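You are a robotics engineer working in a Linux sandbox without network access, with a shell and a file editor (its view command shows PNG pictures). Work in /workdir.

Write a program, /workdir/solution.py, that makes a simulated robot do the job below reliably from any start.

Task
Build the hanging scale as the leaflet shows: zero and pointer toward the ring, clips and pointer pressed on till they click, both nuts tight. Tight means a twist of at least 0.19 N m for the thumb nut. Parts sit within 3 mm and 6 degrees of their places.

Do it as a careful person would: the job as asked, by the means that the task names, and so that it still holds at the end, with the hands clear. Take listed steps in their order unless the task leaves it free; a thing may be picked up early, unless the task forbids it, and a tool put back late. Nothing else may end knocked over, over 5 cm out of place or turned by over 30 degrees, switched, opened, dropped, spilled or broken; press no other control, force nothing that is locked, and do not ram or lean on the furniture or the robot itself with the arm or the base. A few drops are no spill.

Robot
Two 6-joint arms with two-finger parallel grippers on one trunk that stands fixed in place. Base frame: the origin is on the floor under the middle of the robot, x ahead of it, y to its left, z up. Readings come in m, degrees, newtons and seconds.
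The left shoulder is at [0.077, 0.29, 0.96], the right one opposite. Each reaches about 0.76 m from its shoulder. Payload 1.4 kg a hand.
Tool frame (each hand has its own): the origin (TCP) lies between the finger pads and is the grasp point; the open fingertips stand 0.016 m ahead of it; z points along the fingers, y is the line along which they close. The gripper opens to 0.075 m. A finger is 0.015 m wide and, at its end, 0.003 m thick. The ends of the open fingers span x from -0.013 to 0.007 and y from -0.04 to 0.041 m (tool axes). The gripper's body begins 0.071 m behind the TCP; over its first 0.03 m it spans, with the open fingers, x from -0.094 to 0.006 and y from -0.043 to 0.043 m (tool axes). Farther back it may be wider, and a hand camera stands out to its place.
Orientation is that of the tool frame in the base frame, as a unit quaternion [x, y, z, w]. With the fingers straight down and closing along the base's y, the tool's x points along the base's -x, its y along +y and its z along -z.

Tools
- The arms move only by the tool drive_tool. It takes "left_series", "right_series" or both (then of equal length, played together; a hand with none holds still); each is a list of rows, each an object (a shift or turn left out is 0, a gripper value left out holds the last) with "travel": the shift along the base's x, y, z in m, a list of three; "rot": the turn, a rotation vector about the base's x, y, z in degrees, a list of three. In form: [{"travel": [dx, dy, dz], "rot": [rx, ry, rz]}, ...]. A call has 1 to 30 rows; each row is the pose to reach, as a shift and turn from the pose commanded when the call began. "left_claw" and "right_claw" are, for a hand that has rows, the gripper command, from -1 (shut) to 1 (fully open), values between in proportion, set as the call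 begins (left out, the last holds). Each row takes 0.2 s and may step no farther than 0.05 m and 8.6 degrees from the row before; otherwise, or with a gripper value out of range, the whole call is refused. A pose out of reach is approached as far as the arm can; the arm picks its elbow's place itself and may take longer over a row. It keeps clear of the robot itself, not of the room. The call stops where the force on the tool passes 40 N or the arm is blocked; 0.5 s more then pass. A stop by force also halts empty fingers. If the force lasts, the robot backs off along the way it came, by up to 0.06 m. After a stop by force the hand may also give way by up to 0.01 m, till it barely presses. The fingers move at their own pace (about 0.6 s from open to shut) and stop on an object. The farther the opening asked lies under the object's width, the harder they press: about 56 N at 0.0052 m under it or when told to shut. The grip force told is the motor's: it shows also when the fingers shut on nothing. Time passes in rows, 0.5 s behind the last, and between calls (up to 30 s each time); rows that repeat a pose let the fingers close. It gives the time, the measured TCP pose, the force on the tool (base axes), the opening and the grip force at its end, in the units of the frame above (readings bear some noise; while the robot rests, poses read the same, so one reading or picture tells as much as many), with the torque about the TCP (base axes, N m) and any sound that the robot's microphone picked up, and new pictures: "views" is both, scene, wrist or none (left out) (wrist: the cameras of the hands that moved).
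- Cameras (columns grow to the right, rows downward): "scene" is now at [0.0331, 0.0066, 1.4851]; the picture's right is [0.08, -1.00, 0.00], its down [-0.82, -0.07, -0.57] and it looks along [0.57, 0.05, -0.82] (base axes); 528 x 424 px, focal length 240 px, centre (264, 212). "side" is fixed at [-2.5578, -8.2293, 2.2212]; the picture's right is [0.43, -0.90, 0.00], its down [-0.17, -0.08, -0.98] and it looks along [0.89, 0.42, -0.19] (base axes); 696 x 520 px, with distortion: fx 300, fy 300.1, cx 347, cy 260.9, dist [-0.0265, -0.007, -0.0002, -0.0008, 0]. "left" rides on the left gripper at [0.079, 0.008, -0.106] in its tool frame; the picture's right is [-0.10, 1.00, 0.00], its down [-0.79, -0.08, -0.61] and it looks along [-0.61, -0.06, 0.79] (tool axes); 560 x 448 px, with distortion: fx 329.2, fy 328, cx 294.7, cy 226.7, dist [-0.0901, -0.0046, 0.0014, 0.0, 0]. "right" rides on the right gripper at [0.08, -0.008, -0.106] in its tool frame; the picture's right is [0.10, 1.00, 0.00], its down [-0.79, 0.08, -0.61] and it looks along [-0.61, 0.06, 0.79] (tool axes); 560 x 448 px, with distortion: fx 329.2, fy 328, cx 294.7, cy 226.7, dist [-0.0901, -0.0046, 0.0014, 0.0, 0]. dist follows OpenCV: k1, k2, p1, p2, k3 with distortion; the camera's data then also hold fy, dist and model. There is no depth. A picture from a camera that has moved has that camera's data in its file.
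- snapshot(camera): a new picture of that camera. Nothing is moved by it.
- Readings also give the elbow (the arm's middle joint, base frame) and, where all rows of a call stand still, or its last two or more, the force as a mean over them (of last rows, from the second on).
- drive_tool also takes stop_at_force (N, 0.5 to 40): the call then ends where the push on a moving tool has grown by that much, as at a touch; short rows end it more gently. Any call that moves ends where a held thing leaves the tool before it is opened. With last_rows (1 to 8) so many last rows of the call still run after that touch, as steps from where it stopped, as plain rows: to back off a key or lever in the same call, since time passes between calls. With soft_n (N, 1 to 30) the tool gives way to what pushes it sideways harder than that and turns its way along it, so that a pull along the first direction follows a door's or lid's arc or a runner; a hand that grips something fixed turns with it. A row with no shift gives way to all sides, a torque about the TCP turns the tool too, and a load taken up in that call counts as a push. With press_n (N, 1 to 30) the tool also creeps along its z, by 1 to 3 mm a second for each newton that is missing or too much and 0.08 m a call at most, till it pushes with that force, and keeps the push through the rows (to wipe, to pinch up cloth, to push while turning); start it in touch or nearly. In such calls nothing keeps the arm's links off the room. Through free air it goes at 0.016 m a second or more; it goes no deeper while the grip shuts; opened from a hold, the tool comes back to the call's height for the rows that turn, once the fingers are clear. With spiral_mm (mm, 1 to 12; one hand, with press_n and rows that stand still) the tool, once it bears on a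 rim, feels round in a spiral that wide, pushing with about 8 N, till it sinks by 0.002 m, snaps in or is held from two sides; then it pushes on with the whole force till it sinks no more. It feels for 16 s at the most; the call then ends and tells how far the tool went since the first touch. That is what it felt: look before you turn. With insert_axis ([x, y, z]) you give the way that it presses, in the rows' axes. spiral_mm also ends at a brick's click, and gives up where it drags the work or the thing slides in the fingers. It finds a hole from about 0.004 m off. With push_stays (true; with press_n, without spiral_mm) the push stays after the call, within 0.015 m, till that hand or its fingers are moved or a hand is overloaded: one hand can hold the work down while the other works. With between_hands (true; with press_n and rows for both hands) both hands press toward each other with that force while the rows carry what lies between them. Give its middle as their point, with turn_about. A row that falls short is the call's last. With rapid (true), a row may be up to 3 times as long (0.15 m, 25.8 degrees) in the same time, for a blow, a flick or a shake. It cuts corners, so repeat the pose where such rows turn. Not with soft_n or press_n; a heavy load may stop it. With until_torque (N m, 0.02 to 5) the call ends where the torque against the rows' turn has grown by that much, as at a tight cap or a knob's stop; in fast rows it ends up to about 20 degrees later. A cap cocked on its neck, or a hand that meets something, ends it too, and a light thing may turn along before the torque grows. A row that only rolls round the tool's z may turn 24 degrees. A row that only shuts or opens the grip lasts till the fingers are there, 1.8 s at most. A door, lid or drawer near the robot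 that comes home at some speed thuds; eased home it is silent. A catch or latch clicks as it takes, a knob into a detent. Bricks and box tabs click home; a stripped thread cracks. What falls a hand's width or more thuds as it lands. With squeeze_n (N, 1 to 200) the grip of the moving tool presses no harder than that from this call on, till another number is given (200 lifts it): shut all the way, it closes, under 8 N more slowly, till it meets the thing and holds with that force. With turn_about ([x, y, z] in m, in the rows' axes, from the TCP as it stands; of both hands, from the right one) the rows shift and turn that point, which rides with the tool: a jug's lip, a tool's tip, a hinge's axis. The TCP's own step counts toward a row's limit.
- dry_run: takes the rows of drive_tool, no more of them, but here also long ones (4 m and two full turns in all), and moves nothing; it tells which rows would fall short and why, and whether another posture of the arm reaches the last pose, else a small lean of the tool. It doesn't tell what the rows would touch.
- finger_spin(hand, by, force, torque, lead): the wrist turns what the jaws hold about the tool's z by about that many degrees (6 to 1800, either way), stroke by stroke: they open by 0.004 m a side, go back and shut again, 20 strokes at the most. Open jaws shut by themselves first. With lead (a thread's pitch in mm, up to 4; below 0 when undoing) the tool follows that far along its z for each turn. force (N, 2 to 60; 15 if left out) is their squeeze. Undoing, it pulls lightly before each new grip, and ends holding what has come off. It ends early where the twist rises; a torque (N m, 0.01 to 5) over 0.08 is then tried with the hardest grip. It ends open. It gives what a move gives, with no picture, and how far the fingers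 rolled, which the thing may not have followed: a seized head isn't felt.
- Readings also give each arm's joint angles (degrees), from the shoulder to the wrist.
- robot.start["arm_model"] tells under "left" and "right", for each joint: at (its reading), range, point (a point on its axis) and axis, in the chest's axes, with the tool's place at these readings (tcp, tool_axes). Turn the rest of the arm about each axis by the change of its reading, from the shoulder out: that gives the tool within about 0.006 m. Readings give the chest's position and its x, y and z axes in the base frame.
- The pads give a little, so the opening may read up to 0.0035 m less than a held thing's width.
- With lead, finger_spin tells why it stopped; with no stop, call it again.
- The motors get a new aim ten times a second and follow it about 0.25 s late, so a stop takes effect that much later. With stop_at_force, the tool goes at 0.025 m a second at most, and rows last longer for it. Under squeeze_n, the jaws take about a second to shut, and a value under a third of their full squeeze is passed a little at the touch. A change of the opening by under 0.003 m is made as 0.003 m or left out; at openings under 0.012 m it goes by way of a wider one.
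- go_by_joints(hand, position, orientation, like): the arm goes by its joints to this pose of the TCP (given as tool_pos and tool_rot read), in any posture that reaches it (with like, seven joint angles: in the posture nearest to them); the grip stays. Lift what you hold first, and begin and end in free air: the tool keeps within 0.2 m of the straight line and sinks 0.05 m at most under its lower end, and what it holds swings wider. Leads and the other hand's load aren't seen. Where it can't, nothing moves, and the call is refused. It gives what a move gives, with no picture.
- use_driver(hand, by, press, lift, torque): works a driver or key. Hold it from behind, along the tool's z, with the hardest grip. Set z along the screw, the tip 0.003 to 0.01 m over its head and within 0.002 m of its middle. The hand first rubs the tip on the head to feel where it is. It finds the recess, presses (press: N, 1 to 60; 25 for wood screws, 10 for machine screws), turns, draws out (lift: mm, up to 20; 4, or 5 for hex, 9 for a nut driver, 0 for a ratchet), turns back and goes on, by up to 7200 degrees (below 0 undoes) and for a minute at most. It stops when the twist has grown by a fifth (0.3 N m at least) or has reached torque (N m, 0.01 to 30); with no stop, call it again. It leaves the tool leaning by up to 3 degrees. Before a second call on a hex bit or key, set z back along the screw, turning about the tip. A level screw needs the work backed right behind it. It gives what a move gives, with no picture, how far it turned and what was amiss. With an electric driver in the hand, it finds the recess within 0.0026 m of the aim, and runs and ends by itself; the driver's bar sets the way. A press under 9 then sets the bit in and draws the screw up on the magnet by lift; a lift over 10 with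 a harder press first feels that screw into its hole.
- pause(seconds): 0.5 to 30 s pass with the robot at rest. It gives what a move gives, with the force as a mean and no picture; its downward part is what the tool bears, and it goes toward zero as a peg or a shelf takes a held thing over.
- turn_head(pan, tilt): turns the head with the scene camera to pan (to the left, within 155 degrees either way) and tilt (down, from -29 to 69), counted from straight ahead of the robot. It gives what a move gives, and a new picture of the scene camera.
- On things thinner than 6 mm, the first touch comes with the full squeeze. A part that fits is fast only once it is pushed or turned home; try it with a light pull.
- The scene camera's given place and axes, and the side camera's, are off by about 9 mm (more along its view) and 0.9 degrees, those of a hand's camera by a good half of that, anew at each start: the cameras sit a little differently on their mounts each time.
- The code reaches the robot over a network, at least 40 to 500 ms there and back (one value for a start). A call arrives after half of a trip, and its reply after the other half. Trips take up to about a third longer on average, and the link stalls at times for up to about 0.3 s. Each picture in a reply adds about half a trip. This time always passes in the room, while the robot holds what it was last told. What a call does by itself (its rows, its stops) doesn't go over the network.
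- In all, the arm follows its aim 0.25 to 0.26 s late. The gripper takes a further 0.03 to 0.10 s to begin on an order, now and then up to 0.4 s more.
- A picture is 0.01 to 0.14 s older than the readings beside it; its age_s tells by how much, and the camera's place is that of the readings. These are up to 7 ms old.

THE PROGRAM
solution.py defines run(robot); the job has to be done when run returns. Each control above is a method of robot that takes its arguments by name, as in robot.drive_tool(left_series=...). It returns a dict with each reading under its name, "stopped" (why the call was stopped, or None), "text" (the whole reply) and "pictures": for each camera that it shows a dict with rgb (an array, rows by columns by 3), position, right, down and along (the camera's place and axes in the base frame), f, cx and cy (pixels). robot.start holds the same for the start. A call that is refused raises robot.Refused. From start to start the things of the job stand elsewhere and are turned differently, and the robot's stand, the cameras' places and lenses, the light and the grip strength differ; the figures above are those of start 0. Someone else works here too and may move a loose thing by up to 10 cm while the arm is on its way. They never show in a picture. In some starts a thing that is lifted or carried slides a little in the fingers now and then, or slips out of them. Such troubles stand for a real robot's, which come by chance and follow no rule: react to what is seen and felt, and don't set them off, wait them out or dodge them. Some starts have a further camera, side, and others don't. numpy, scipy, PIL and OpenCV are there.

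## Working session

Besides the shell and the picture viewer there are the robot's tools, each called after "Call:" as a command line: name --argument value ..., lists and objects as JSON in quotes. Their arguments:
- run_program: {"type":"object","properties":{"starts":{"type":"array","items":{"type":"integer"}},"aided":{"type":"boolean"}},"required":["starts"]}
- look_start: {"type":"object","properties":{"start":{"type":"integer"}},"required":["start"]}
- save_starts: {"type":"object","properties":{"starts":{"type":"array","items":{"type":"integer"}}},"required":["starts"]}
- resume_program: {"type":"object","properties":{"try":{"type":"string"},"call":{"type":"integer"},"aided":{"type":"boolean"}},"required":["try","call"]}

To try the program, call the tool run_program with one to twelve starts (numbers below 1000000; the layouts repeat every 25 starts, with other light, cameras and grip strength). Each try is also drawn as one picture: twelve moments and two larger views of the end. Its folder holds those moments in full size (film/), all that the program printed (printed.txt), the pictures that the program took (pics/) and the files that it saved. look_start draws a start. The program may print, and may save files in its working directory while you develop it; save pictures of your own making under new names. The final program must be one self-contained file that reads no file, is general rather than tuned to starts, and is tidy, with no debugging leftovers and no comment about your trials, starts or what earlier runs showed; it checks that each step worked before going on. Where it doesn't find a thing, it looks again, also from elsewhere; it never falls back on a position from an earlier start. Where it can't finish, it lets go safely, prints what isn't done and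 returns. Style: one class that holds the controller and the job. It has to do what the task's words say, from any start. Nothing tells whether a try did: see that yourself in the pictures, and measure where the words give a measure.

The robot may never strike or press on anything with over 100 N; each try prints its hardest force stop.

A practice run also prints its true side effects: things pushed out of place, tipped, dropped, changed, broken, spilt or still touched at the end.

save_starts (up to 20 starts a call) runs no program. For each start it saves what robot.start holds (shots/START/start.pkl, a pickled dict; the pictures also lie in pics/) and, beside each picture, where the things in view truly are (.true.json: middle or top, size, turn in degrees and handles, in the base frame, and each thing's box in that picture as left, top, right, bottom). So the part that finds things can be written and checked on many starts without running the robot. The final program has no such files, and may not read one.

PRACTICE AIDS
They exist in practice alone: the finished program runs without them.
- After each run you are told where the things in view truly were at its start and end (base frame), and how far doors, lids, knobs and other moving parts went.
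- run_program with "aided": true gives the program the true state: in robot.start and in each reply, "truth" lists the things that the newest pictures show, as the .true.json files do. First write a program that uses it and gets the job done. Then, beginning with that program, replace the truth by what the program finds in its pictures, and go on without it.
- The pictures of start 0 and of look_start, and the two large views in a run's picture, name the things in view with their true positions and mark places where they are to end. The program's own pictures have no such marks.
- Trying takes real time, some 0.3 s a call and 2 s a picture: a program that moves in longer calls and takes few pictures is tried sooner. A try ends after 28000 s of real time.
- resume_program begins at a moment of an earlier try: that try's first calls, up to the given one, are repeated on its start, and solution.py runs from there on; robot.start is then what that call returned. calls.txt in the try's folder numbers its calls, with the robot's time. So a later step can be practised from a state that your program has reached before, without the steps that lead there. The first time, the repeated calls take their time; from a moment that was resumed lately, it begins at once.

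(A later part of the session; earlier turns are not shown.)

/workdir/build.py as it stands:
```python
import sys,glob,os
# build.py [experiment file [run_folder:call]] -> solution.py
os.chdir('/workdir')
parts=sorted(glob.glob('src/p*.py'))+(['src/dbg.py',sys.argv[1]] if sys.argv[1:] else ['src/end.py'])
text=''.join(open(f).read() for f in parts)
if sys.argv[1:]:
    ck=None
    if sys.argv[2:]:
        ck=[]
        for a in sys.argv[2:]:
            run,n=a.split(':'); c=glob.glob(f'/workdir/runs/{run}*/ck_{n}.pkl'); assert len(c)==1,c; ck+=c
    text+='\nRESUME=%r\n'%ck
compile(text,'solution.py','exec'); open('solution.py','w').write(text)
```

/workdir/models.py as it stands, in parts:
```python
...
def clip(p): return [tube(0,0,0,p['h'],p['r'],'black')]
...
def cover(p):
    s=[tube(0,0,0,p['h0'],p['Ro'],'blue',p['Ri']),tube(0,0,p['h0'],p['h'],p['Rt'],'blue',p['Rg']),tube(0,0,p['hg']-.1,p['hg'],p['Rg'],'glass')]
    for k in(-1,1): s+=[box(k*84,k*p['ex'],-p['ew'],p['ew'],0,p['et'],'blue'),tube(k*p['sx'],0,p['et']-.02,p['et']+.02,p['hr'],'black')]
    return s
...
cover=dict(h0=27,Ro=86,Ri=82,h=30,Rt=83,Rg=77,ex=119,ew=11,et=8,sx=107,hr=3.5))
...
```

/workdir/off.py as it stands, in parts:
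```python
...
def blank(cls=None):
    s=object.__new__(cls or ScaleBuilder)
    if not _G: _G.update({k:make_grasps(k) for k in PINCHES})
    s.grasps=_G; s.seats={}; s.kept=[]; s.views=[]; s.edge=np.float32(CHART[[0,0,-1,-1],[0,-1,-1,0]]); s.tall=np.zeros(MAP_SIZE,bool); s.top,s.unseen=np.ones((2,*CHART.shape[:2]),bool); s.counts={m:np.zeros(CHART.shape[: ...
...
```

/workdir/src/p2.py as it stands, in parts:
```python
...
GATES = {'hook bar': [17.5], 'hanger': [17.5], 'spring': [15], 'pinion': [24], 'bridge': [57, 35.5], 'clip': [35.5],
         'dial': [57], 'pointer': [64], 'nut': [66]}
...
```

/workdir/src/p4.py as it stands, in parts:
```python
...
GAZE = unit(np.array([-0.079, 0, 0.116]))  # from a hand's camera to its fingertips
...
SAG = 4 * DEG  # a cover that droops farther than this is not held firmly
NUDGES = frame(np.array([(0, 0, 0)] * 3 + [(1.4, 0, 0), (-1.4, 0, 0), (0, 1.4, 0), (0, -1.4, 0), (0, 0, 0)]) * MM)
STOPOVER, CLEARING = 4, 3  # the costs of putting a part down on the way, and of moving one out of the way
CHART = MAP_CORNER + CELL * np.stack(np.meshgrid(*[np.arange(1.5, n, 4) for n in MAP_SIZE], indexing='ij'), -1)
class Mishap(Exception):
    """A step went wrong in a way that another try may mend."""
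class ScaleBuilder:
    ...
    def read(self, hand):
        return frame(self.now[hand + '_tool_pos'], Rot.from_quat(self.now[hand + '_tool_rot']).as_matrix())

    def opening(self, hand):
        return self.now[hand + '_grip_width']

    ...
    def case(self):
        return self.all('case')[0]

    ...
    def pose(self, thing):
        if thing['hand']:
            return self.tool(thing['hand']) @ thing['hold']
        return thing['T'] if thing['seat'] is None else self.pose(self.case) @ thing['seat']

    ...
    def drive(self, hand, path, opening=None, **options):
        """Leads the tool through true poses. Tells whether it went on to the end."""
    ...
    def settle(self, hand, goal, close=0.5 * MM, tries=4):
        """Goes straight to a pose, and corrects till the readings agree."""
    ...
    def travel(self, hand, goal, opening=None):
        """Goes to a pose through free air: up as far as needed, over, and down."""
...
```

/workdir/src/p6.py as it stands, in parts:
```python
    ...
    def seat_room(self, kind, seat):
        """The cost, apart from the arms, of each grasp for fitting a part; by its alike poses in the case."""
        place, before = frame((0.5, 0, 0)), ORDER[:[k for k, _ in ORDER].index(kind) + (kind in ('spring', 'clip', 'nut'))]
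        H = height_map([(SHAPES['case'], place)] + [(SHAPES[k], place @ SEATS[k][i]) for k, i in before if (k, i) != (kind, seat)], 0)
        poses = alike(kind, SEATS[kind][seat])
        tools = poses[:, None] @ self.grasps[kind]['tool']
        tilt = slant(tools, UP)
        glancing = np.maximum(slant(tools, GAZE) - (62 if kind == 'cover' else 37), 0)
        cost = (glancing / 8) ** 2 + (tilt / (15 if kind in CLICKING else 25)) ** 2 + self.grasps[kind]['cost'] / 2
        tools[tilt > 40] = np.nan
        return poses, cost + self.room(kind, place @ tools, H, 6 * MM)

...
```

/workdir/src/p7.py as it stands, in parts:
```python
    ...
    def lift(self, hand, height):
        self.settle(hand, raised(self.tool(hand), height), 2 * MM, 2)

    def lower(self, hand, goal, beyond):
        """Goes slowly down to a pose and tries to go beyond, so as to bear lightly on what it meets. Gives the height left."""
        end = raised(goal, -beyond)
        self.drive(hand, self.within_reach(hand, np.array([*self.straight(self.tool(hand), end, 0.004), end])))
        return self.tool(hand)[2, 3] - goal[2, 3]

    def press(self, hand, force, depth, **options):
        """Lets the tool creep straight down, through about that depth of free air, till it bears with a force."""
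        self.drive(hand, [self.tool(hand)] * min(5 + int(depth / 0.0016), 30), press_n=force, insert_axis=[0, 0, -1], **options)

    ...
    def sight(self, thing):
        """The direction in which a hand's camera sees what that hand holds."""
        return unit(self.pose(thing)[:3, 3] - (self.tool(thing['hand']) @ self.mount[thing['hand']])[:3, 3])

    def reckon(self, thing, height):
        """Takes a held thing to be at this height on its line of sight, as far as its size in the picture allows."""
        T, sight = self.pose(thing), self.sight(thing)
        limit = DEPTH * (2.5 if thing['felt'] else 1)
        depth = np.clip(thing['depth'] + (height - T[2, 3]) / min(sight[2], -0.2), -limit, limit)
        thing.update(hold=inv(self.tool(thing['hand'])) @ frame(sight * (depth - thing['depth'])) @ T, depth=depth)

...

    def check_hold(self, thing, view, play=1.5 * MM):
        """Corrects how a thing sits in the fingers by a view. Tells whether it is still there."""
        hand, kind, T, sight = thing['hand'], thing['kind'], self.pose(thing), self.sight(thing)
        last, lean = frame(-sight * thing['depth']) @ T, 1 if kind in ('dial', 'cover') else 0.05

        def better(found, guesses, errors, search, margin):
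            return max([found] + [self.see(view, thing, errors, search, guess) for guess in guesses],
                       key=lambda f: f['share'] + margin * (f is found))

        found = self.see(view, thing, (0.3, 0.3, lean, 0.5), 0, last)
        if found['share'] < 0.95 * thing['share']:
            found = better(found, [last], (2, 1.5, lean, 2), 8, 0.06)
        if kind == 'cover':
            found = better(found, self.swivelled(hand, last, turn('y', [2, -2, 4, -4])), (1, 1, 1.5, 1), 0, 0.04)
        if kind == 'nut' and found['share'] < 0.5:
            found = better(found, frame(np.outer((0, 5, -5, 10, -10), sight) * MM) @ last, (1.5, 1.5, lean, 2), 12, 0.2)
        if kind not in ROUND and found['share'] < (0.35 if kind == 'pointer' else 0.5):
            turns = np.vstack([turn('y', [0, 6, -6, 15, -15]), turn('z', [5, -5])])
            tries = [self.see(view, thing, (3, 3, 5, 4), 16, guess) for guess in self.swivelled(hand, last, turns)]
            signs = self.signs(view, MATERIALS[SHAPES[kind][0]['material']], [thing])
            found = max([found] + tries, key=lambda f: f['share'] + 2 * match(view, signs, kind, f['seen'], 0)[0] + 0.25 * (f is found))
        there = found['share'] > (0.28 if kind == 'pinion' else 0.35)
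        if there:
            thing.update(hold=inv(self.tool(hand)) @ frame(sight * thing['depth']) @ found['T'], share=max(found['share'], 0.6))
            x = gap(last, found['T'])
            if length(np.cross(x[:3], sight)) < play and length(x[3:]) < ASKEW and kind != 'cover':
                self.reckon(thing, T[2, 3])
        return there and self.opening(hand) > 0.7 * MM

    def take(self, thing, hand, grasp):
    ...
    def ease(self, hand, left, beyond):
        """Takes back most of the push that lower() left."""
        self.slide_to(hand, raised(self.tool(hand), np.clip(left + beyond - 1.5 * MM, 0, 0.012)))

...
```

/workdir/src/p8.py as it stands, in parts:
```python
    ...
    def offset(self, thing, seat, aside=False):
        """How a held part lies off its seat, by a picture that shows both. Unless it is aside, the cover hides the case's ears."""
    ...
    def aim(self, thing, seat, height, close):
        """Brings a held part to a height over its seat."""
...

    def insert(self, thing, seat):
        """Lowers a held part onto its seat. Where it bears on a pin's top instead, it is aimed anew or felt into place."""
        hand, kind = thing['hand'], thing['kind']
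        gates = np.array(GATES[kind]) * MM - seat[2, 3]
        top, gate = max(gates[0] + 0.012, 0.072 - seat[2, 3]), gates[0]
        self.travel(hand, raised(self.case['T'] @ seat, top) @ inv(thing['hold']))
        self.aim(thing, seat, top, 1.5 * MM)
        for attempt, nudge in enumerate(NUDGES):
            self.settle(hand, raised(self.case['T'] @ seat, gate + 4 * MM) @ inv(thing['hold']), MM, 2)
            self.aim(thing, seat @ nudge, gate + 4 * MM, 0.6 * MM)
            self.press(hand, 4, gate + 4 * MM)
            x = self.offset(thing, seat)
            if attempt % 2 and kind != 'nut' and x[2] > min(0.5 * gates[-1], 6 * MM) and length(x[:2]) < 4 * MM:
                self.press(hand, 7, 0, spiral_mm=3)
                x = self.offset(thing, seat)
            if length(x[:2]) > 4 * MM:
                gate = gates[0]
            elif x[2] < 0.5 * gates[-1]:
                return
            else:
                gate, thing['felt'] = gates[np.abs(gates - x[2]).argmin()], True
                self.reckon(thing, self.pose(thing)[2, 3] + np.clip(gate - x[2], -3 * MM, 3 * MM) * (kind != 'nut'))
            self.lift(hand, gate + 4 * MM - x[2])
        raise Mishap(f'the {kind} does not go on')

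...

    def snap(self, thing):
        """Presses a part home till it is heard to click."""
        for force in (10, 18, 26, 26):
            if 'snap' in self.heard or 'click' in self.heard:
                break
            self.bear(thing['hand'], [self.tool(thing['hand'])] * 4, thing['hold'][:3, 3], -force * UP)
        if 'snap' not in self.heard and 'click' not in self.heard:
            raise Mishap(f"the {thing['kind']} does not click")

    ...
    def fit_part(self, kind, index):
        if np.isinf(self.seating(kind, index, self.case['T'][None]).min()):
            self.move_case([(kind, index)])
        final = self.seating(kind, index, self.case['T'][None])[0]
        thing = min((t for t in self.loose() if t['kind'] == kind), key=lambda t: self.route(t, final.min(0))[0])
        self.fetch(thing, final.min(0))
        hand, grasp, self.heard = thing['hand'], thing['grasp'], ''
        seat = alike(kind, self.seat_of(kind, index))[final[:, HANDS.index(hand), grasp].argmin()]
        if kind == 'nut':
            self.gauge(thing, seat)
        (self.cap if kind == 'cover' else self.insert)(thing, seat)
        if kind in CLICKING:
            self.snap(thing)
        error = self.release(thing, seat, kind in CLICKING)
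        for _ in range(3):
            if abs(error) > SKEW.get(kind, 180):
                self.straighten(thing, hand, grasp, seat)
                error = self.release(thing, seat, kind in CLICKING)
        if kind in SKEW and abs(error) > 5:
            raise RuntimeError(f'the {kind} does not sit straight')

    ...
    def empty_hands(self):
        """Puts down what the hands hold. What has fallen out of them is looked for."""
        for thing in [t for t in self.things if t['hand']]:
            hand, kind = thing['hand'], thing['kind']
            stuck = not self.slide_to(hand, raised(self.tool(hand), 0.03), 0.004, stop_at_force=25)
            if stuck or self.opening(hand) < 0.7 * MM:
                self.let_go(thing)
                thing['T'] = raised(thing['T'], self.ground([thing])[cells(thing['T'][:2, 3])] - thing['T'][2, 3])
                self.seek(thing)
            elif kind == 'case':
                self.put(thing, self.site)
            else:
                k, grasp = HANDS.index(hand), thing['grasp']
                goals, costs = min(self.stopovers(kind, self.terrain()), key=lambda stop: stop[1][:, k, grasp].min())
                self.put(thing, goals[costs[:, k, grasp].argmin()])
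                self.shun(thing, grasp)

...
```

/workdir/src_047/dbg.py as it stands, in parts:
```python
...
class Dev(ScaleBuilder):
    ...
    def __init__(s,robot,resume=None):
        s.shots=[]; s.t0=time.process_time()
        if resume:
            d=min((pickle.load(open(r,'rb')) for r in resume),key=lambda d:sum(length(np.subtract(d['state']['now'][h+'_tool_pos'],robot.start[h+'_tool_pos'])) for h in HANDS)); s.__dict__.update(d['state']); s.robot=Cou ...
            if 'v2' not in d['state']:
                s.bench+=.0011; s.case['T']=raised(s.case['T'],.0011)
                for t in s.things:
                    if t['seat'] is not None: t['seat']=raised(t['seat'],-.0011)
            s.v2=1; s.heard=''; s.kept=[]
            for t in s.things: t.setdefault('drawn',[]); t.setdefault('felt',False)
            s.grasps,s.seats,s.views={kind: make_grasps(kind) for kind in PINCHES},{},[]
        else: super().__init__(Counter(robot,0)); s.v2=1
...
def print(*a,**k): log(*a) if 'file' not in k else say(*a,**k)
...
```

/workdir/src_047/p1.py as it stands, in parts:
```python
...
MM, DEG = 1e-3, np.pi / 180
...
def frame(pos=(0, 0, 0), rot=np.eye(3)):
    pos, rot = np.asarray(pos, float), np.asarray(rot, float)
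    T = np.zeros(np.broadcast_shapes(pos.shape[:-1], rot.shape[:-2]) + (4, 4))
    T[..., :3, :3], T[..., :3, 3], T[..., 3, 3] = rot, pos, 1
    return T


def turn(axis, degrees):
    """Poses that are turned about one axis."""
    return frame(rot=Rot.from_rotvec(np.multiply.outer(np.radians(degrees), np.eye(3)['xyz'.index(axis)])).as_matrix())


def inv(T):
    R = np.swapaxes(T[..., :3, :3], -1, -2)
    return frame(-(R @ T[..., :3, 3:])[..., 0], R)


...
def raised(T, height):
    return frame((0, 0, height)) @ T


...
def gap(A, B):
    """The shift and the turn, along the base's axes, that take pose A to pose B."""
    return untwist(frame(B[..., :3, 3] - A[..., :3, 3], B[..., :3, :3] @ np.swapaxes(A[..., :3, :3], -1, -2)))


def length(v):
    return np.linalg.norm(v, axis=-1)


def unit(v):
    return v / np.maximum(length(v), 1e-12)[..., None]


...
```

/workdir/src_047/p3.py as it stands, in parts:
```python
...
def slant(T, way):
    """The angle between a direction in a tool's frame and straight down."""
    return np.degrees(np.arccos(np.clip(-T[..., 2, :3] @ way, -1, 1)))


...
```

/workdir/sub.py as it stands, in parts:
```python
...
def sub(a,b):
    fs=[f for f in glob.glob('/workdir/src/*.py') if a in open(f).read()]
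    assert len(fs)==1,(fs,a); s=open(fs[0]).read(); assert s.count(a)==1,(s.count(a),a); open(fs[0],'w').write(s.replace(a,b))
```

```bash
cd /workdir && python - <<'E'
from sub import sub
sub("""NUDGES = frame(np.array([(0, 0, 0)] * 3 + [(1.4, 0, 0), (-1.4, 0, 0), (0, 1.4, 0), (0, -1.4, 0), (0, 0, 0)]) * MM)
""","""PROBES = np.mgrid[-16:17, -16:17, :1].reshape(3, -1).T * MM / 4  # where a pin may be, from where it was seen
""")
sub("""        return there and self.opening(hand) > 0.7 * MM
""","""        return there and self.gripped(thing)
""")
sub("""    def check_hold(self, thing, view, play=1.5 * MM):""","""    def gripped(self, thing):
        \"\"\"Whether the fingers stand as far apart as a held thing is wide where it was taken.\"\"\"
        return self.opening(thing['hand']) > max(self.grasps[thing['kind']]['width'][thing['grasp']] - 4.5 * MM, 0.7 * MM)

    def check_hold(self, thing, view, play=1.5 * MM):""")
sub("""        cost = (glancing / 8) ** 2 + (tilt""","""        if kind == 'nut':
            glancing += np.maximum(slant(tools, GAZE) - 14, 0) / 2
        cost = (glancing / 8) ** 2 + (tilt""")
s=open('src/p8.py').read()
a=s.index("    def insert(self"); b=s.index("    def snap(self")
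s=s[:a]+'''    def next_try(self, thing, missed, bias=0):
        """The likeliest shift of a seat after its pin was missed at these shifts. A view errs most along its own direction."""
        way = self.sight(thing) * (1, 1, 0) @ self.case['T'][:3, :3]
        spread = np.linalg.inv(np.eye(3) * (1.1 * MM) ** 2 + np.outer(way, way) * (3 * MM) ** 2)
        off = PROBES + bias * way
        chance = np.exp(-0.5 * (off @ spread * off).sum(1))
        for shift in missed:
            chance *= 1 - 0.8 * np.exp(-(length(PROBES[:, :2] - shift[:2]) / (1.3 * MM)) ** 4)
        return frame(PROBES[chance.argmax()])

    def insert(self, thing, seat):
        """Lowers a held part onto its seat. Where it bears on a pin's top instead, it is aimed anew or felt into place."""
        hand, kind, missed = thing['hand'], thing['kind'], []
        gates = np.array(GATES[kind]) * MM - seat[2, 3]
        top, gate = max(gates[0] + 0.012, 0.072 - seat[2, 3]), gates[0]
        on = gates[-1] * (0.75 if kind == 'pinion' else 0.5)
        self.travel(hand, raised(self.case['T'] @ seat, top) @ inv(thing['hold']))
        self.aim(thing, seat, top, 1.5 * MM)
        for attempt in range(12):
            goal, hover = self.next_try(thing, missed) @ seat, gate + (4 if thing['felt'] else 6) * MM
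            self.settle(hand, raised(self.case['T'] @ goal, hover) @ inv(thing['hold']), MM, 2)
            self.aim(thing, goal, hover, 0.6 * MM)
            self.press(hand, 4, hover)
            x = self.offset(thing, seat)
            if attempt % 2 and kind != 'nut' and x[2] > (on if kind == 'pinion' else min(on, 6 * MM)) and length(x[:2]) < 4 * MM:
                self.press(hand, 7, 0, spiral_mm=3)
                x = self.offset(thing, seat)
            if length(x[:2]) > 5 * MM:
                gate = gates[0]
            elif x[2] < on and length(x[:2]) < 4 * MM:
                return
            else:
                before, gate, thing['felt'] = gate, gates[np.abs(gates - x[2]).argmin()], True
                self.reckon(thing, self.pose(thing)[2, 3] + np.clip(gate - x[2], -3 * MM, 3 * MM) * (kind != 'nut'))
                missed = missed * (gate == before) + [(inv(self.case['T']) @ self.pose(thing) - seat)[:3, 3]] * (attempt > 0 or kind == 'nut')
            self.lift(hand, gate + 4 * MM - x[2])
        raise Mishap(f'the {kind} does not go on')

    def cap(self, cover, seat):
        """Sets the cover on: first the ear that is held, with the other one high; then that one is swept over its stud."""
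        hand, side, missed = cover['hand'], np.sign(inv(cover['hold'])[0, 3]), []
        ears, nudge = frame(np.outer((side, -side), (0.106, 0, 0))), np.eye(4)

        def hinged(height, pitch, yaw=0):
            held = raised(self.case['T'] @ nudge @ seat, height) @ ears[0] @ turn('z', yaw) @ turn('y', side * pitch) @ ears[1]
            return held @ inv(cover['hold'])

        def misses(aside=False):
            self.offset(cover, seat, aside)
            return gap(self.case['T'] @ seat @ ears, self.pose(cover) @ ears)[:, :3] @ self.case['T'][:3, :3]

        for attempt in range(10):
            self.travel(hand, frame(self.case['T'][:3, 1] * 0.035 * (-1) ** attempt) @ hinged(0.034, 4))
            misses(True)
            nudge = self.next_try(cover, missed, 1.5 * MM)
            for height in (0.032, 0.025, 0.024):
                self.settle(hand, hinged(height, 4), 0.6 * MM, 3)
                if height > 0.024:
                    misses()
            self.press(hand, 4, 0.012)
            near = misses()[0]
            if near[2] < 0.012 and length(near[:2]) < 5 * MM:
                nudge = frame(near * (1, 1, 0))
                self.settle(hand, hinged(0.007, 4), MM, 2)
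                u = np.linspace(0, 1, 48)
                self.drive(hand, [hinged(0.007, pitch, yaw) for pitch, yaw in zip(4 - 4.5 * u, 2 * np.sin(6 * np.pi * u))])
                self.ease(hand, self.lower(hand, hinged(0, -0.5), 2 * MM), 2 * MM)
                near, far = misses()
                if near[2] < 5 * MM and far[2] < 9 * MM and length(far[:2]) < 8 * MM:
                    return
            else:
                missed.append(near)
            self.lift(hand, 0.032 - near[2])
        raise Mishap('the cover does not go on')

'''+s[b:]
open('src/p8.py','w').write(s)
sub("""            if stuck or self.opening(hand) < 0.7 * MM:""","""            if stuck or self.opening(hand) < 0.7 * MM:""")
E
grep -n "^def gap" -A8 src/p1.py; python aimerr.py 047 2>&1 | grep -i cover | cut -c1-150 | head -20; for r in 108 110 111 113; do grep -A400 "^> cap" runs/047_start$r/log.txt | sed '/RELEASE/q' | grep -E "offset|press_n|lower" | cut -c1-120 | sed 's/call.*press_n.*/PRESS/' | tail -22; echo; done | head -70
```

```text
48:def gap(A, B):
49-    """The shift and the turn, along the base's axes, that take pose A to pose B."""
50-    return untwist(frame(B[..., :3, 3] - A[..., :3, 3], B[..., :3, :3] @ np.swapaxes(A[..., :3, :3], -1, -2)))
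51-
52-
53-def length(v):
54-    return np.linalg.norm(v, axis=-1)
55-
56-
cover 2 mean [ 2.2  0.9 -0.4  9.5] sd [0.6 0.3 0.1 3.5]
  offset #577 [-53.5  46.4  66.4  -0.7  -1.5  11.2] true [-53.7  46.7  67.   11.    2. ]
  offset #581 [ 1.   1.  40.1  0.5 -3.8  0.2] true [-1.4  1.4 42.   0.   4. ]
  offset #585 [ 0.4  1.9 32.8  0.4 -3.7  0.1] true [-2.1  2.1 34.   0.   4. ]
  PRESS
  offset #589 [ 1.4 -0.9 10.4  0.1 -3.9 -0.1] true [-1.4 -1.4 12.  -1.   5. ]
  lower left 1.8 Fz -0.6
  offset #596 [ 1.2  0.8  1.5 -0.1  0.3  0.5] true [-0.7  0.7  4.   0.   1. ]

  offset #624 [-6.2 37.  46.4  0.1 -3.1 -0.3] true [-6.2 36.8 47.   0.   3. ]
  offset #628 [-1.4  1.8 38.8  0.1 -3.9  0.1] true [-2.4  2.1 40.   0.   4. ]
  offset #632 [ 0.   0.8 32.7 -0.2 -3.8  0.3] true [-0.5  0.9 34.   1.   4. ]
  PRESS
  offset #636 [ 1.9 -0.2 27.7  0.3 -4.4  0.3] true [ 1.4 -0.4 29.   1.   5. ]
  offset #640 [  0.9 -34.2  46.9   0.3  -4.3  -0.2] true [  0.3 -34.5  48.    0.    5. ]
  offset #644 [-2.9  2.1 38.4 -0.1 -3.9 -0.1] true [-3.7  2.5 39.   1.   4. ]
  offset #648 [-0.7 -1.7 28.5 -0.2 -3.9  0.2] true [-1.7 -1.  30.   1.   4. ]
  PRESS
  offset #652 [-0.2  0.   9.7  0.1 -3.4 -0.3] true [-2.2 -0.1 11.   0.   4. ]
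  lower left 0.2 Fz 1.0
  offset #659 [-0.7 -0.   0.8  0.1 -1.   0.1] true [-1.4  0.4  2.   0.   1. ]

  offset #931 [ 0.9  1.7 33.4 -0.1  4.2 -0.1] true [-2.7 -0.7 33.   1.   1. ]
  PRESS
  offset #934 [ 0.4  1.8 21.2 -0.3  4.1  0.1] true [-2.7 -0.7 21.   1.   1. ]
  offset #938 [  0.9 -34.9  45.5   0.1   4.    0.5] true [ -1.6 -37.6  43.    1.    1. ]
  offset #941 [ 2.4  0.5 36.6 -0.3  4.2 -0.3] true [-1.  -1.7 36.   1.   1. ]
  offset #945 [ 3.1  1.3 31.7 -0.1  4.1 -0. ] true [-0.5 -0.9 31.  -0.   1. ]
  PRESS
  offset #949 [ 0.9  1.4 20.8 -0.1  4.   0.1] true [-1.9 -1.2 20.   1.   2. ]
  lower left -1.8 Fz 2.1
  lower left -0.6 Fz 5.1
  offset #977 [ 6.4 30.4 42.4  0.3  3.9 -0. ] true [ 5.  29.7 43.   0.   3. ]
  offset #980 [ 1.3  1.3 38.6  0.2  4.   0.1] true [ 0.  0. 39.  0.  3.]
  offset #983 [-0.1 -0.4 33.9  0.1  4.4 -0. ] true [-1.  -1.7 34.   0.   3. ]
  PRESS
  offset #988 [ 0.2  1.8 25.3 -0.1  4.   0.1] true [-0.9  0.5 25.   0.   3. ]
  offset #992 [  0.7 -36.8  44.1   1.2   3.9   0.1] true [  0.7 -37.7  43.    0.    3. ]
  offset #995 [ 2.9  1.4 36.4 -0.6  3.9 -0.3] true [ 1.4  0.3 36.   0.   3. ]
  offset #999 [ 3.3  1.4 33.3  0.6  4.1  0.4] true [ 2.2 -0.2 33.   0.   3. ]
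  PRESS
  offset #1004 [ 1.4  0.3 12.4  0.   3.5 -0.5] true [ 0.9 -0.5 12.   0.   3. ]
  lower left -1.1 Fz 1.1
  offset #1009 [ 1.3  0.8 -0.1 -0.1  0.7 -0.2] true [0. 0. 0. 0. 0.]

  offset #803 [ 0.8 35.7 42.3  0.2 -3.3  1.2] true [ 1.4 33.9 42.   0.   4. ]
  offset #807 [ 1.8  0.2 38.2  0.2 -3.9 -0.2] true [ 1.  -0.3 38.  -1.   5. ]
  offset #811 [ 3.9  2.6 31.7 -0.1 -4.4  0.3] true [ 1.2  0.7 33.  -1.   5. ]
  PRESS
  offset #815 [ 5.1 -0.7 27.5  0.6 -3.4 -0.1] true [ 2.9 -0.8 28.  -1.   4. ]
  offset #819 [ -2.5 -38.3  43.9   0.5  -3.7  -0.6] true [ -3.5 -37.5  43.   -2.    5. ]
  offset #822 [ 2.3 -0.2 38.9 -0.1 -4.1  0.5] true [ 0.7 -1.2 39.  -1.   5. ]
  offset #826 [ 0.2 -1.9 32.4 -0.1 -3.8 -0.3] true [ 0.1 -3.2 32.  -1.   5. ]
  PRESS
  offset #830 [ 5.   0.9 28.5  0.5 -3.5  0.1] true [ 5.1 -0.4 29.  -1.   5. ]
  offset #834 [-0.4 38.2 43.6  0.1 -3.5  0.6] true [-0.9 36.7 43.  -1.   5. ]
  offset #837 [ 1.2  1.6 37.5  0.5 -4.3 -0.6] true [-1.4  2.5 38.  -1.   5. ]
  offset #840 [-0.4  1.7 33.5  0.3 -3.6  0.5] true [-1.6  1.5 34.   0.   5. ]
  PRESS
  offset #844 [ 7.4  2.  30.   0.2 -4.6  0. ] true [ 4.7  1.8 31.  -1.   5. ]
  offset #848 [ -0.7 -36.6  42.5   0.5  -4.   -0.3] true [ -4.4 -37.2  43.   -2.    5. ]
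  offset #852 [ 0.1 -2.5 38.5 -0.1 -4.  -0.1] true [-2.1 -3.6 38.  -2.   5. ]
  offset #856 [-0.6  0.8 32.4 -0.  -3.9 -0.1] true [-1.2 -0.7 33.  -2.   5. ]
  PRESS
  offset #859 [ 1.1 -1.1  9.7  0.2 -4.4 -0.3] true [-0.6 -1.9 11.  -2.   5. ]
  lower left 1.0 Fz 2.6
  offset #866 [ 1.3  1.2 -0.5  0.1  0.7  0.4] true [1.2 0.7 1.  0.  1. ]
```

```bash
cd /workdir && python - <<'E'
from sub import sub
sub("1 - 0.8 * np.exp(-(length(PROBES","1 - 0.6 * np.exp(-(length(PROBES")
sub("""                missed = missed * (gate == before) + [(inv(self.case['T']) @ self.pose(thing) - seat)[:3, 3]] * (attempt > 0 or kind == 'nut')
""","""                if gate != before:
                    missed = []
                elif attempt or kind == 'nut':
                    missed += [gap(seat, goal), gap(seat, inv(self.case['T']) @ self.pose(thing))]
""")
sub("""                missed.append(near)
""","""                missed += [nudge[:3, 3], near]
""")
E
sed -i "s/t.setdefault('drawn',\[\]); t.setdefault('felt',False)/t.setdefault('drawn',[]); t.setdefault('felt',False); t.setdefault('depth',0)/" src/dbg.py
python build.py exp/full.py; cat > t7.py <<'E'
exec(open('/workdir/ov.py').read().split("if __name__")[0])
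s=blank(); s.things=[dict(kind='case',T=turn('z',90))]; s.sight=lambda t:unit(np.array([.48,0,-.87])); m=[]
for i in range(12):
    g=s.next_try(None,m); m+=[g[:3,3],g[:3,3]]; print(g[:2,3]*1e3,end=' ')
print(s.next_try(None,[],1.5*MM)[:2,3]*1e3)
E
python t7.py; cat src/p5.py
```

```text
[0. 0.]
[ 0.  -1.8]
[0.  1.8]
[ 1.5 -0.5]
[-1.5  0.5]
[-1.5 -1.2]
[1.5 1.2]
[ 0.  -3.3]
[0.  3.3]
[-1.5  2.3]
[ 1.5 -2.3]
[0. 0.]
[0.  0.8]

    # ------------------------------------------------------------ searching the bench

    def on_bench(self, point, margin):
        inward = cv2.pointPolygonTest(self.edge, (float(point[0]), float(point[1])), True)
        return inward > margin and not self.tall[cells(point[:2])]

    def chart(self, view):
        """Notes what a view shows of the bench: its top, its edge, the leaflet on it, and what has been in sight."""
        p = carry(inv(self.camera(view)), np.c_[CHART.reshape(-1, 2), np.full(CHART[..., 0].size, self.bench)])
        shown = inside(view, p) & (length(p) < (0.65 if view['hand'] else 2))
        if self.scenery(view):
            shown[shown] = ~np.isin(cast(self.scenery(view), unit(p[shown]))[2], [MATERIALS.index('hand'), MATERIALS.index('blue')])
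        shown, uv = cv2.erode(shown.reshape(CHART.shape[:2]).astype(np.uint8), disc(1)), project(view, p).reshape(CHART.shape)
        for material, count in self.counts.items():
            count += shown * sample(coloured(view, material).astype(np.float32), uv)
        self.unseen &= ~((shown > 0) & (length(p) < 0.5).reshape(shown.shape))
        green, brown, pale = self.counts.values()
        top = cv2.morphologyEx(np.uint8(green > 0.5 + 2 * (brown + pale)), cv2.MORPH_OPEN, disc(2))
        if top.any():
            self.edge = cv2.convexHull(np.float32(CHART[top > 0]))
            self.top = cv2.fillConvexPoly(0 * top, cv2.convexHull(cv2.findNonZero(top)), 1) > 0
        tall, white = 0 * top, cv2.morphologyEx(np.uint8(self.top & (pale > 0.5 + green)), cv2.MORPH_CLOSE, disc(2))
        for patch in cv2.findContours(cv2.morphologyEx(white, cv2.MORPH_OPEN, disc(4)), cv2.RETR_EXTERNAL, cv2.CHAIN_APPROX_SIMPLE)[0]:
            if cv2.contourArea(cv2.convexHull(patch)) * (4 * CELL) ** 2 > 0.03:
                cv2.fillConvexPoly(tall, cv2.convexHull(patch), 1)
        self.tall = cv2.resize(tall, MAP_SIZE[::-1], interpolation=cv2.INTER_NEAREST) > 0

    def signs(self, view, material, without):
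        """+1 where a view shows a material, -1 where it doesn't, 0 where the fingers or known things of that colour are."""
        mask = coloured(view, material)
        signs, scene = np.where(mask, 1, -1).astype(np.float32), self.scenery(view, without)
        if scene:
            pixels = sparse_pixels(view)
            _, _, met, body = cast(scene, rays_at(view, pixels))
            like = [MATERIALS.index(m) for m in ([*GREYS, 'glass'] if material in GREYS else [material]) + ['hand']]
            known = (np.isin(met, like) & (body >= 0)).reshape(pixels.shape[:2]).astype(np.uint8)
            signs[cv2.resize(cv2.dilate(known, disc(1)), mask.shape[::-1], interpolation=cv2.INTER_NEAREST) > 0] = 0
        return signs

    def inland(self, view):
        """For each pixel, how far from the bench's edge it looks; 0 beyond that, where the floor may pass for a dull part."""
        C, pixels = self.camera(view), sparse_pixels(view)
        rays = rays_at(view, pixels) @ C[:3, :3].T
        points = C[:3, 3] + rays * (self.bench - C[2, 3]) / np.minimum(rays[:, 2:], -0.01)
        return cv2.resize(self.inward()[square(points)].reshape(pixels.shape[:2]), view['rgb'].shape[1::-1])

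    def spot(self, view, kind, ground, without=()):
        """Likely parts of a kind in a view, best first: a score and possible poses. ground: the heights they may lie on."""
        material = MATERIALS[SHAPES[kind][0]['material']]
        signs, depth = self.signs(view, material, without), self.inland(view) if material in DULL else 1
        signs *= depth > 0
        blobs = cv2.morphologyEx(np.uint8((signs > 0) & (depth > 0.012)), cv2.MORPH_OPEN, disc(1))
        _, _, boxes, centres = cv2.connectedComponentsWithStats(blobs)
        C, poses, found = self.camera(view), rests(kind, 15 if kind in ROUND else 90 if kind == 'dial' else 7.5), []
        to_camera, feet = inv(C), FLESH[kind] if kind == 'bridge' else (POINTS[kind] + MIDDLE[kind]) / 2

        def laid(i, pixel, floor):
            ray = C[:3, :3] @ rays_at(view, pixel)[0]
            point = C[:3, 3] + ray * (floor + middle(kind, poses[i])[2] - C[2, 3]) / min(ray[2], -0.05)
            return frame((*point[:2], floor)) @ poses[i]

        def support(i, pixel, floor):
            for _ in range(2):
                floor = np.percentile(ground[cells(carry(laid(i, pixel, floor), feet)[:, :2])], 95 if kind == 'bridge' else 70)
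            return floor

        for (x, y, w, h, area), centre in zip(boxes[1:], centres[1:]):
            if area < 30:
                continue
            hollow = kind == 'cover'  # a ring's match overshoots while its distance is wrong, so it gets shorter steps
            centre = np.array([x + w / 2, y + h / 2]) if hollow else centre
            floor = support(0, centre, self.bench)
            place = middle(kind, laid(0, centre, floor))
            if view['hand'] and length(place - C[:3, 3]) > 0.6 or not self.on_bench(place, -0.012) or self.reaches(place[:2]).min() > 0.88:
                continue
            if not 0.4 < area / max((stencil(view, kind, to_camera @ laid(0, centre, floor))[0] > 0).sum(), 1) < 4:
                continue
            tried, size = [(0, centre, i) for i in range(len(poses))], max(w, h)
            for part, keep in [(5, 24), (8, 12), (8, 12), (12, 8), (20, 4)] if hollow else [(3, 12 if size > 100 else 6), (8, 4), (20, 4)]:
                matches = [match(view, signs, kind, to_camera @ laid(i, pixel, floor), size // part + 4) for _, pixel, i in tried]
                tried = [(score, at + 0.45 * hollow * (pixel - at), i) for (score, at), (_, pixel, i) in zip(matches, tried)]
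                tried.sort(key=lambda t: -t[0])
                tried = [t for n, t in enumerate(tried) if n < keep or kind in ROUND and t[2] < 2]
            if tried[0][0] > 0.4:
                near = [t for t in tried if t[0] > tried[0][0] - 0.2] if kind in ROUND else tried[:1]
                found.append((tried[0][0], [laid(i, pixel, support(i, pixel, floor)) for _, pixel, i in near]))
        return sorted(found, key=lambda f: -f[0])

    def ground(self, without=()):
        """The heights of what loose parts may lie on."""
        return self.terrain(self.loose() + [self.case] * (self.site is None) + list(without), 0)

    def confirm(self, view, thing, poses, ground):
        """The best fit of a part that lies about in one of these poses, flat on the bench or on something else."""
        kind, fits = thing['kind'], []
        for T in poses:
            heights = ground[cells(carry(T, MIDDLE[kind] + 1.3 * (POINTS[kind] - MIDDLE[kind]))[:, :2])]
            fits.append(self.see(view, thing, (4, 2, 1.5, 5) if np.ptp(heights) < MM or kind == 'board' else (5, 5, 12, 8), 6, T))
        found = max(fits, key=lambda found: found['count'] * (2 - 1 / max(found['share'], 0.1)) + 5 * (found['T'][2, 2] > 0.9))
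        return found if found['headed'] or kind not in HEADINGS else dict(found, share=0)

    def detect(self, kind, view):
        """Adds the missing parts of a kind that a view shows clearly. Gives the places that are worth a closer look."""
        ground, hints = self.ground(), []
        for score, poses in self.spot(view, kind, ground):
            place = middle(kind, poses[0])
            near = length(place - self.camera(view)[:3, 3]) < close_range(kind) + (0.06 if kind in ROUND else 0.1)
            if score > 0.62 and near and len(self.all(kind)) < KIT[kind] and not self.known(kind, place, 0.014):
                found = self.confirm(view, dict(kind=kind), poses, ground)
                if found['share'] > 0.5 and score + found['share'] > 1.4:
                    self.add(kind, found['T'])
            hints.append((score, place))
        return hints

    def known(self, kind, point, radius):
        return any(length(point - middle(kind, self.pose(t))) < radius for t in self.all(kind))

    def glance(self, point, distance):
        """A view of a point on the bench by the nearer hand, from a new side; None if it is out of sight."""
        hand = min(HANDS, key=lambda hand: length(point - self.root[hand]))
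        before = [view for view in self.views if length(view.get('target', 9) - point) < 0.05]
        view = self.look_at(hand, point, distance, before, 5)
        self.unseen &= length(CHART - point[:2]) > 0.04
        if view:
            self.views.append(dict(view, target=point))
            self.chart(self.views[-1])
            return self.views[-1]

    def blind_spot(self):
        """The middle of the largest patch of the bench in reach that hasn't been in sight, and how large it is (0 to 1)."""
        reach = np.min([length(CHART - self.root[hand][:2]) for hand in HANDS], 0) < 0.77
        blind = self.unseen & self.top & reach & ~self.tall[cells(CHART)]
        amount = cv2.GaussianBlur(np.float32(blind), (0, 0), 11) * cv2.erode(np.uint8(blind), disc(1))
        return np.r_[CHART.reshape(-1, 2)[amount.argmax()], self.bench], amount.max()

    def find(self, kind):
        """Looks about till all parts of a kind are known: first where something like them showed, then where nothing has."""
        views, hints, tried, rounds = list(self.views), [], [], 0
        while len(self.all(kind)) < KIT[kind]:
            hints = [(score, p) for score, p in hints if not self.known(kind, p, 0.03)
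                     and sum(length(p - q) < 0.03 for q in tried) < 1 + (score > 0.7) + rounds]
            (score, hint), (point, amount) = max(hints, key=lambda h: h[0], default=(0, None)), self.blind_spot()
            if score > 0.8 or not views and hints and (score > 0.55 or amount < 0.1):
                views.append(self.glance(hint, close_range(kind)))
                tried.append(hint)
            elif not views and amount > 0.01:
                views.append(self.glance(point, 0.27))
            elif not views and rounds < 2:
                rounds, self.unseen[:] = rounds + 1, True
                if self.site is not None:
                    self.seek_case()
            elif not views:
                raise RuntimeError(f'no {kind} found')
            view = views.pop() if views else None
            hints += self.detect(kind, view) if view else []

    def find_case(self):
        """Finds the case in its cradle roughly, with the head's camera or else with a hand's."""
        ground = np.full(MAP_SIZE, self.bench + CRADLE)
        for pan, tilt, y in ((0, 50, None), (0, 42, None), (0, 0, 0.1), (0, 0, -0.1), (25, 48, None), (-25, 48, None), (0, 0, 0.3)):
            if y is None:
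                self.call('turn_head', pan=pan, tilt=tilt)
                view = self.look(None)
                self.chart(view)
            else:
                view = self.glance(np.array([0.58, y, self.bench]), 0.38)
            found = self.spot(view, 'case', ground) if view else []
            if found and found[0][0] > 0.6:
                self.add('case', found[0][1][0])
                self.add('cradle', None)['seat'] = frame(-CRADLE * UP)
                return
        raise RuntimeError('no case found')

    def measure_arm(self, hand, count):
        """Looks at the case from several postures of an arm and calibrates by them."""
        views = []
        for distance in (0.3, 0.22, 0.34, 0.25) * 3:
            view = self.look_at(hand, carry(self.case['T'], (0, 0, 0.03)), distance, views, 4)
            if view is None:
                continue
            views.append(view)
            found = self.see(view, self.case, (8, 8, 2, 2), 25)
            for spin in (0, 7, -7, 0) if sum(s['hand'] == hand for s in self.sightings) < 2 else ():
                again = self.see(view, self.case, (25, 25, 6, 8), 60, found['T'] @ turn('z', spin))
                found = max(found, again, key=lambda found: found['share'])
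            if found['share'] > 0.55 and found['count'] > 200:
                self.note_case(view, found)
                self.calibrate()
                count -= 1
            if count == 0:
                break
        return views

    def face_case(self, views):
        """Tells the ring's side of the case from the hook's by its two pins, which stand at unlike distances."""
        votes = np.zeros(2)
        for view in views:
            seen = self.see(view, self.case, (3, 3, 1, 1), 6)['seen']
            for k, T in enumerate(seen @ turn('z', [0, 180])):
                rest = [(SHAPES['case'][:4] + SHAPES['case'][6:], T)] + self.scenery(view, [self.case])
                votes[k] += fit(view, SHAPES['case'][4:6], T, doubt(T, 0.3, 0.3, 0.1, 0.1), rest, (2,), spacing=1.0)['count']
        if votes[1] > votes[0]:
            self.marks[-1]['place'][2] += np.pi
            for sighting in self.sightings:
                sighting['seen'] = sighting['seen'] @ turn('z', 180)
            self.calibrate()
        return votes

    def place_board(self):
        """Lays the board flat on the bench, with its outer pin under the pinion if that stands there: its ends seldom both show."""
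        board, foot = self.all('board')[0], self.all('pinion')[0]['T'][:3, 3]
        poses = frame((*board['T'][:2, 3], self.bench)) @ turn('z', heading(board['T']) + np.array([0, 180]))
        board['T'] = min(poses, key=lambda T: length(carry(T, PEG) - foot))
        miss = carry(inv(board['T']), foot) - PEG
        if abs(miss[0]) < 0.06 and abs(miss[1]) < 0.015:
            board['T'] = board['T'] @ frame(miss * (1, 0, 0))

    def note_bare(self):
        """Notes where nothing but the job's things is on the bench."""
        ours = cv2.dilate(np.uint8(self.terrain()[cells(CHART)] > self.bench + MM), disc(4))
        self.bare = cv2.morphologyEx(ours | (self.counts['bench'] > 0.5) | ~self.top, cv2.MORPH_CLOSE, disc(2)) > 0

    def survey(self):
        """Measures the cameras and the arms, and finds every part."""
        for hand in HANDS:
            for lift in (0, 0.03, -0.03, 0.06):
                self.park(hand, lift)
                if self.find_fingers(self.look(hand)):
                    break
            else:
                raise RuntimeError(f'the {hand} fingers were not made out')
        self.find_case()
        self.mark_case(CRADLE)
        for hand in HANDS:
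            self.views += self.measure_arm(hand, 7)
        if min(sum(s['hand'] == hand for s in self.sightings) for hand in HANDS) < 3:
            raise RuntimeError('the case was not made out')
        self.face_case(self.views)
        self.home = self.case['T']
        self.all('cradle')[0].update(T=raised(self.home, -CRADLE), seat=None)
        for view in self.views:
            self.chart(view)
        while self.blind_spot()[1] > 0.45:
            self.glance(self.blind_spot()[0], 0.36)
        for kind in KIT:
            self.find(kind)
            if kind == 'pinion':
                self.place_board()
        self.views = []
        self.note_bare()
```

```bash
cd /workdir
rm -rf src_051; cp -r src src_051; nproc; free -g | head -2
```

```text
2
               total        used        free      shared  buff/cache   available
Mem:               3           0           3           0           0           3
```

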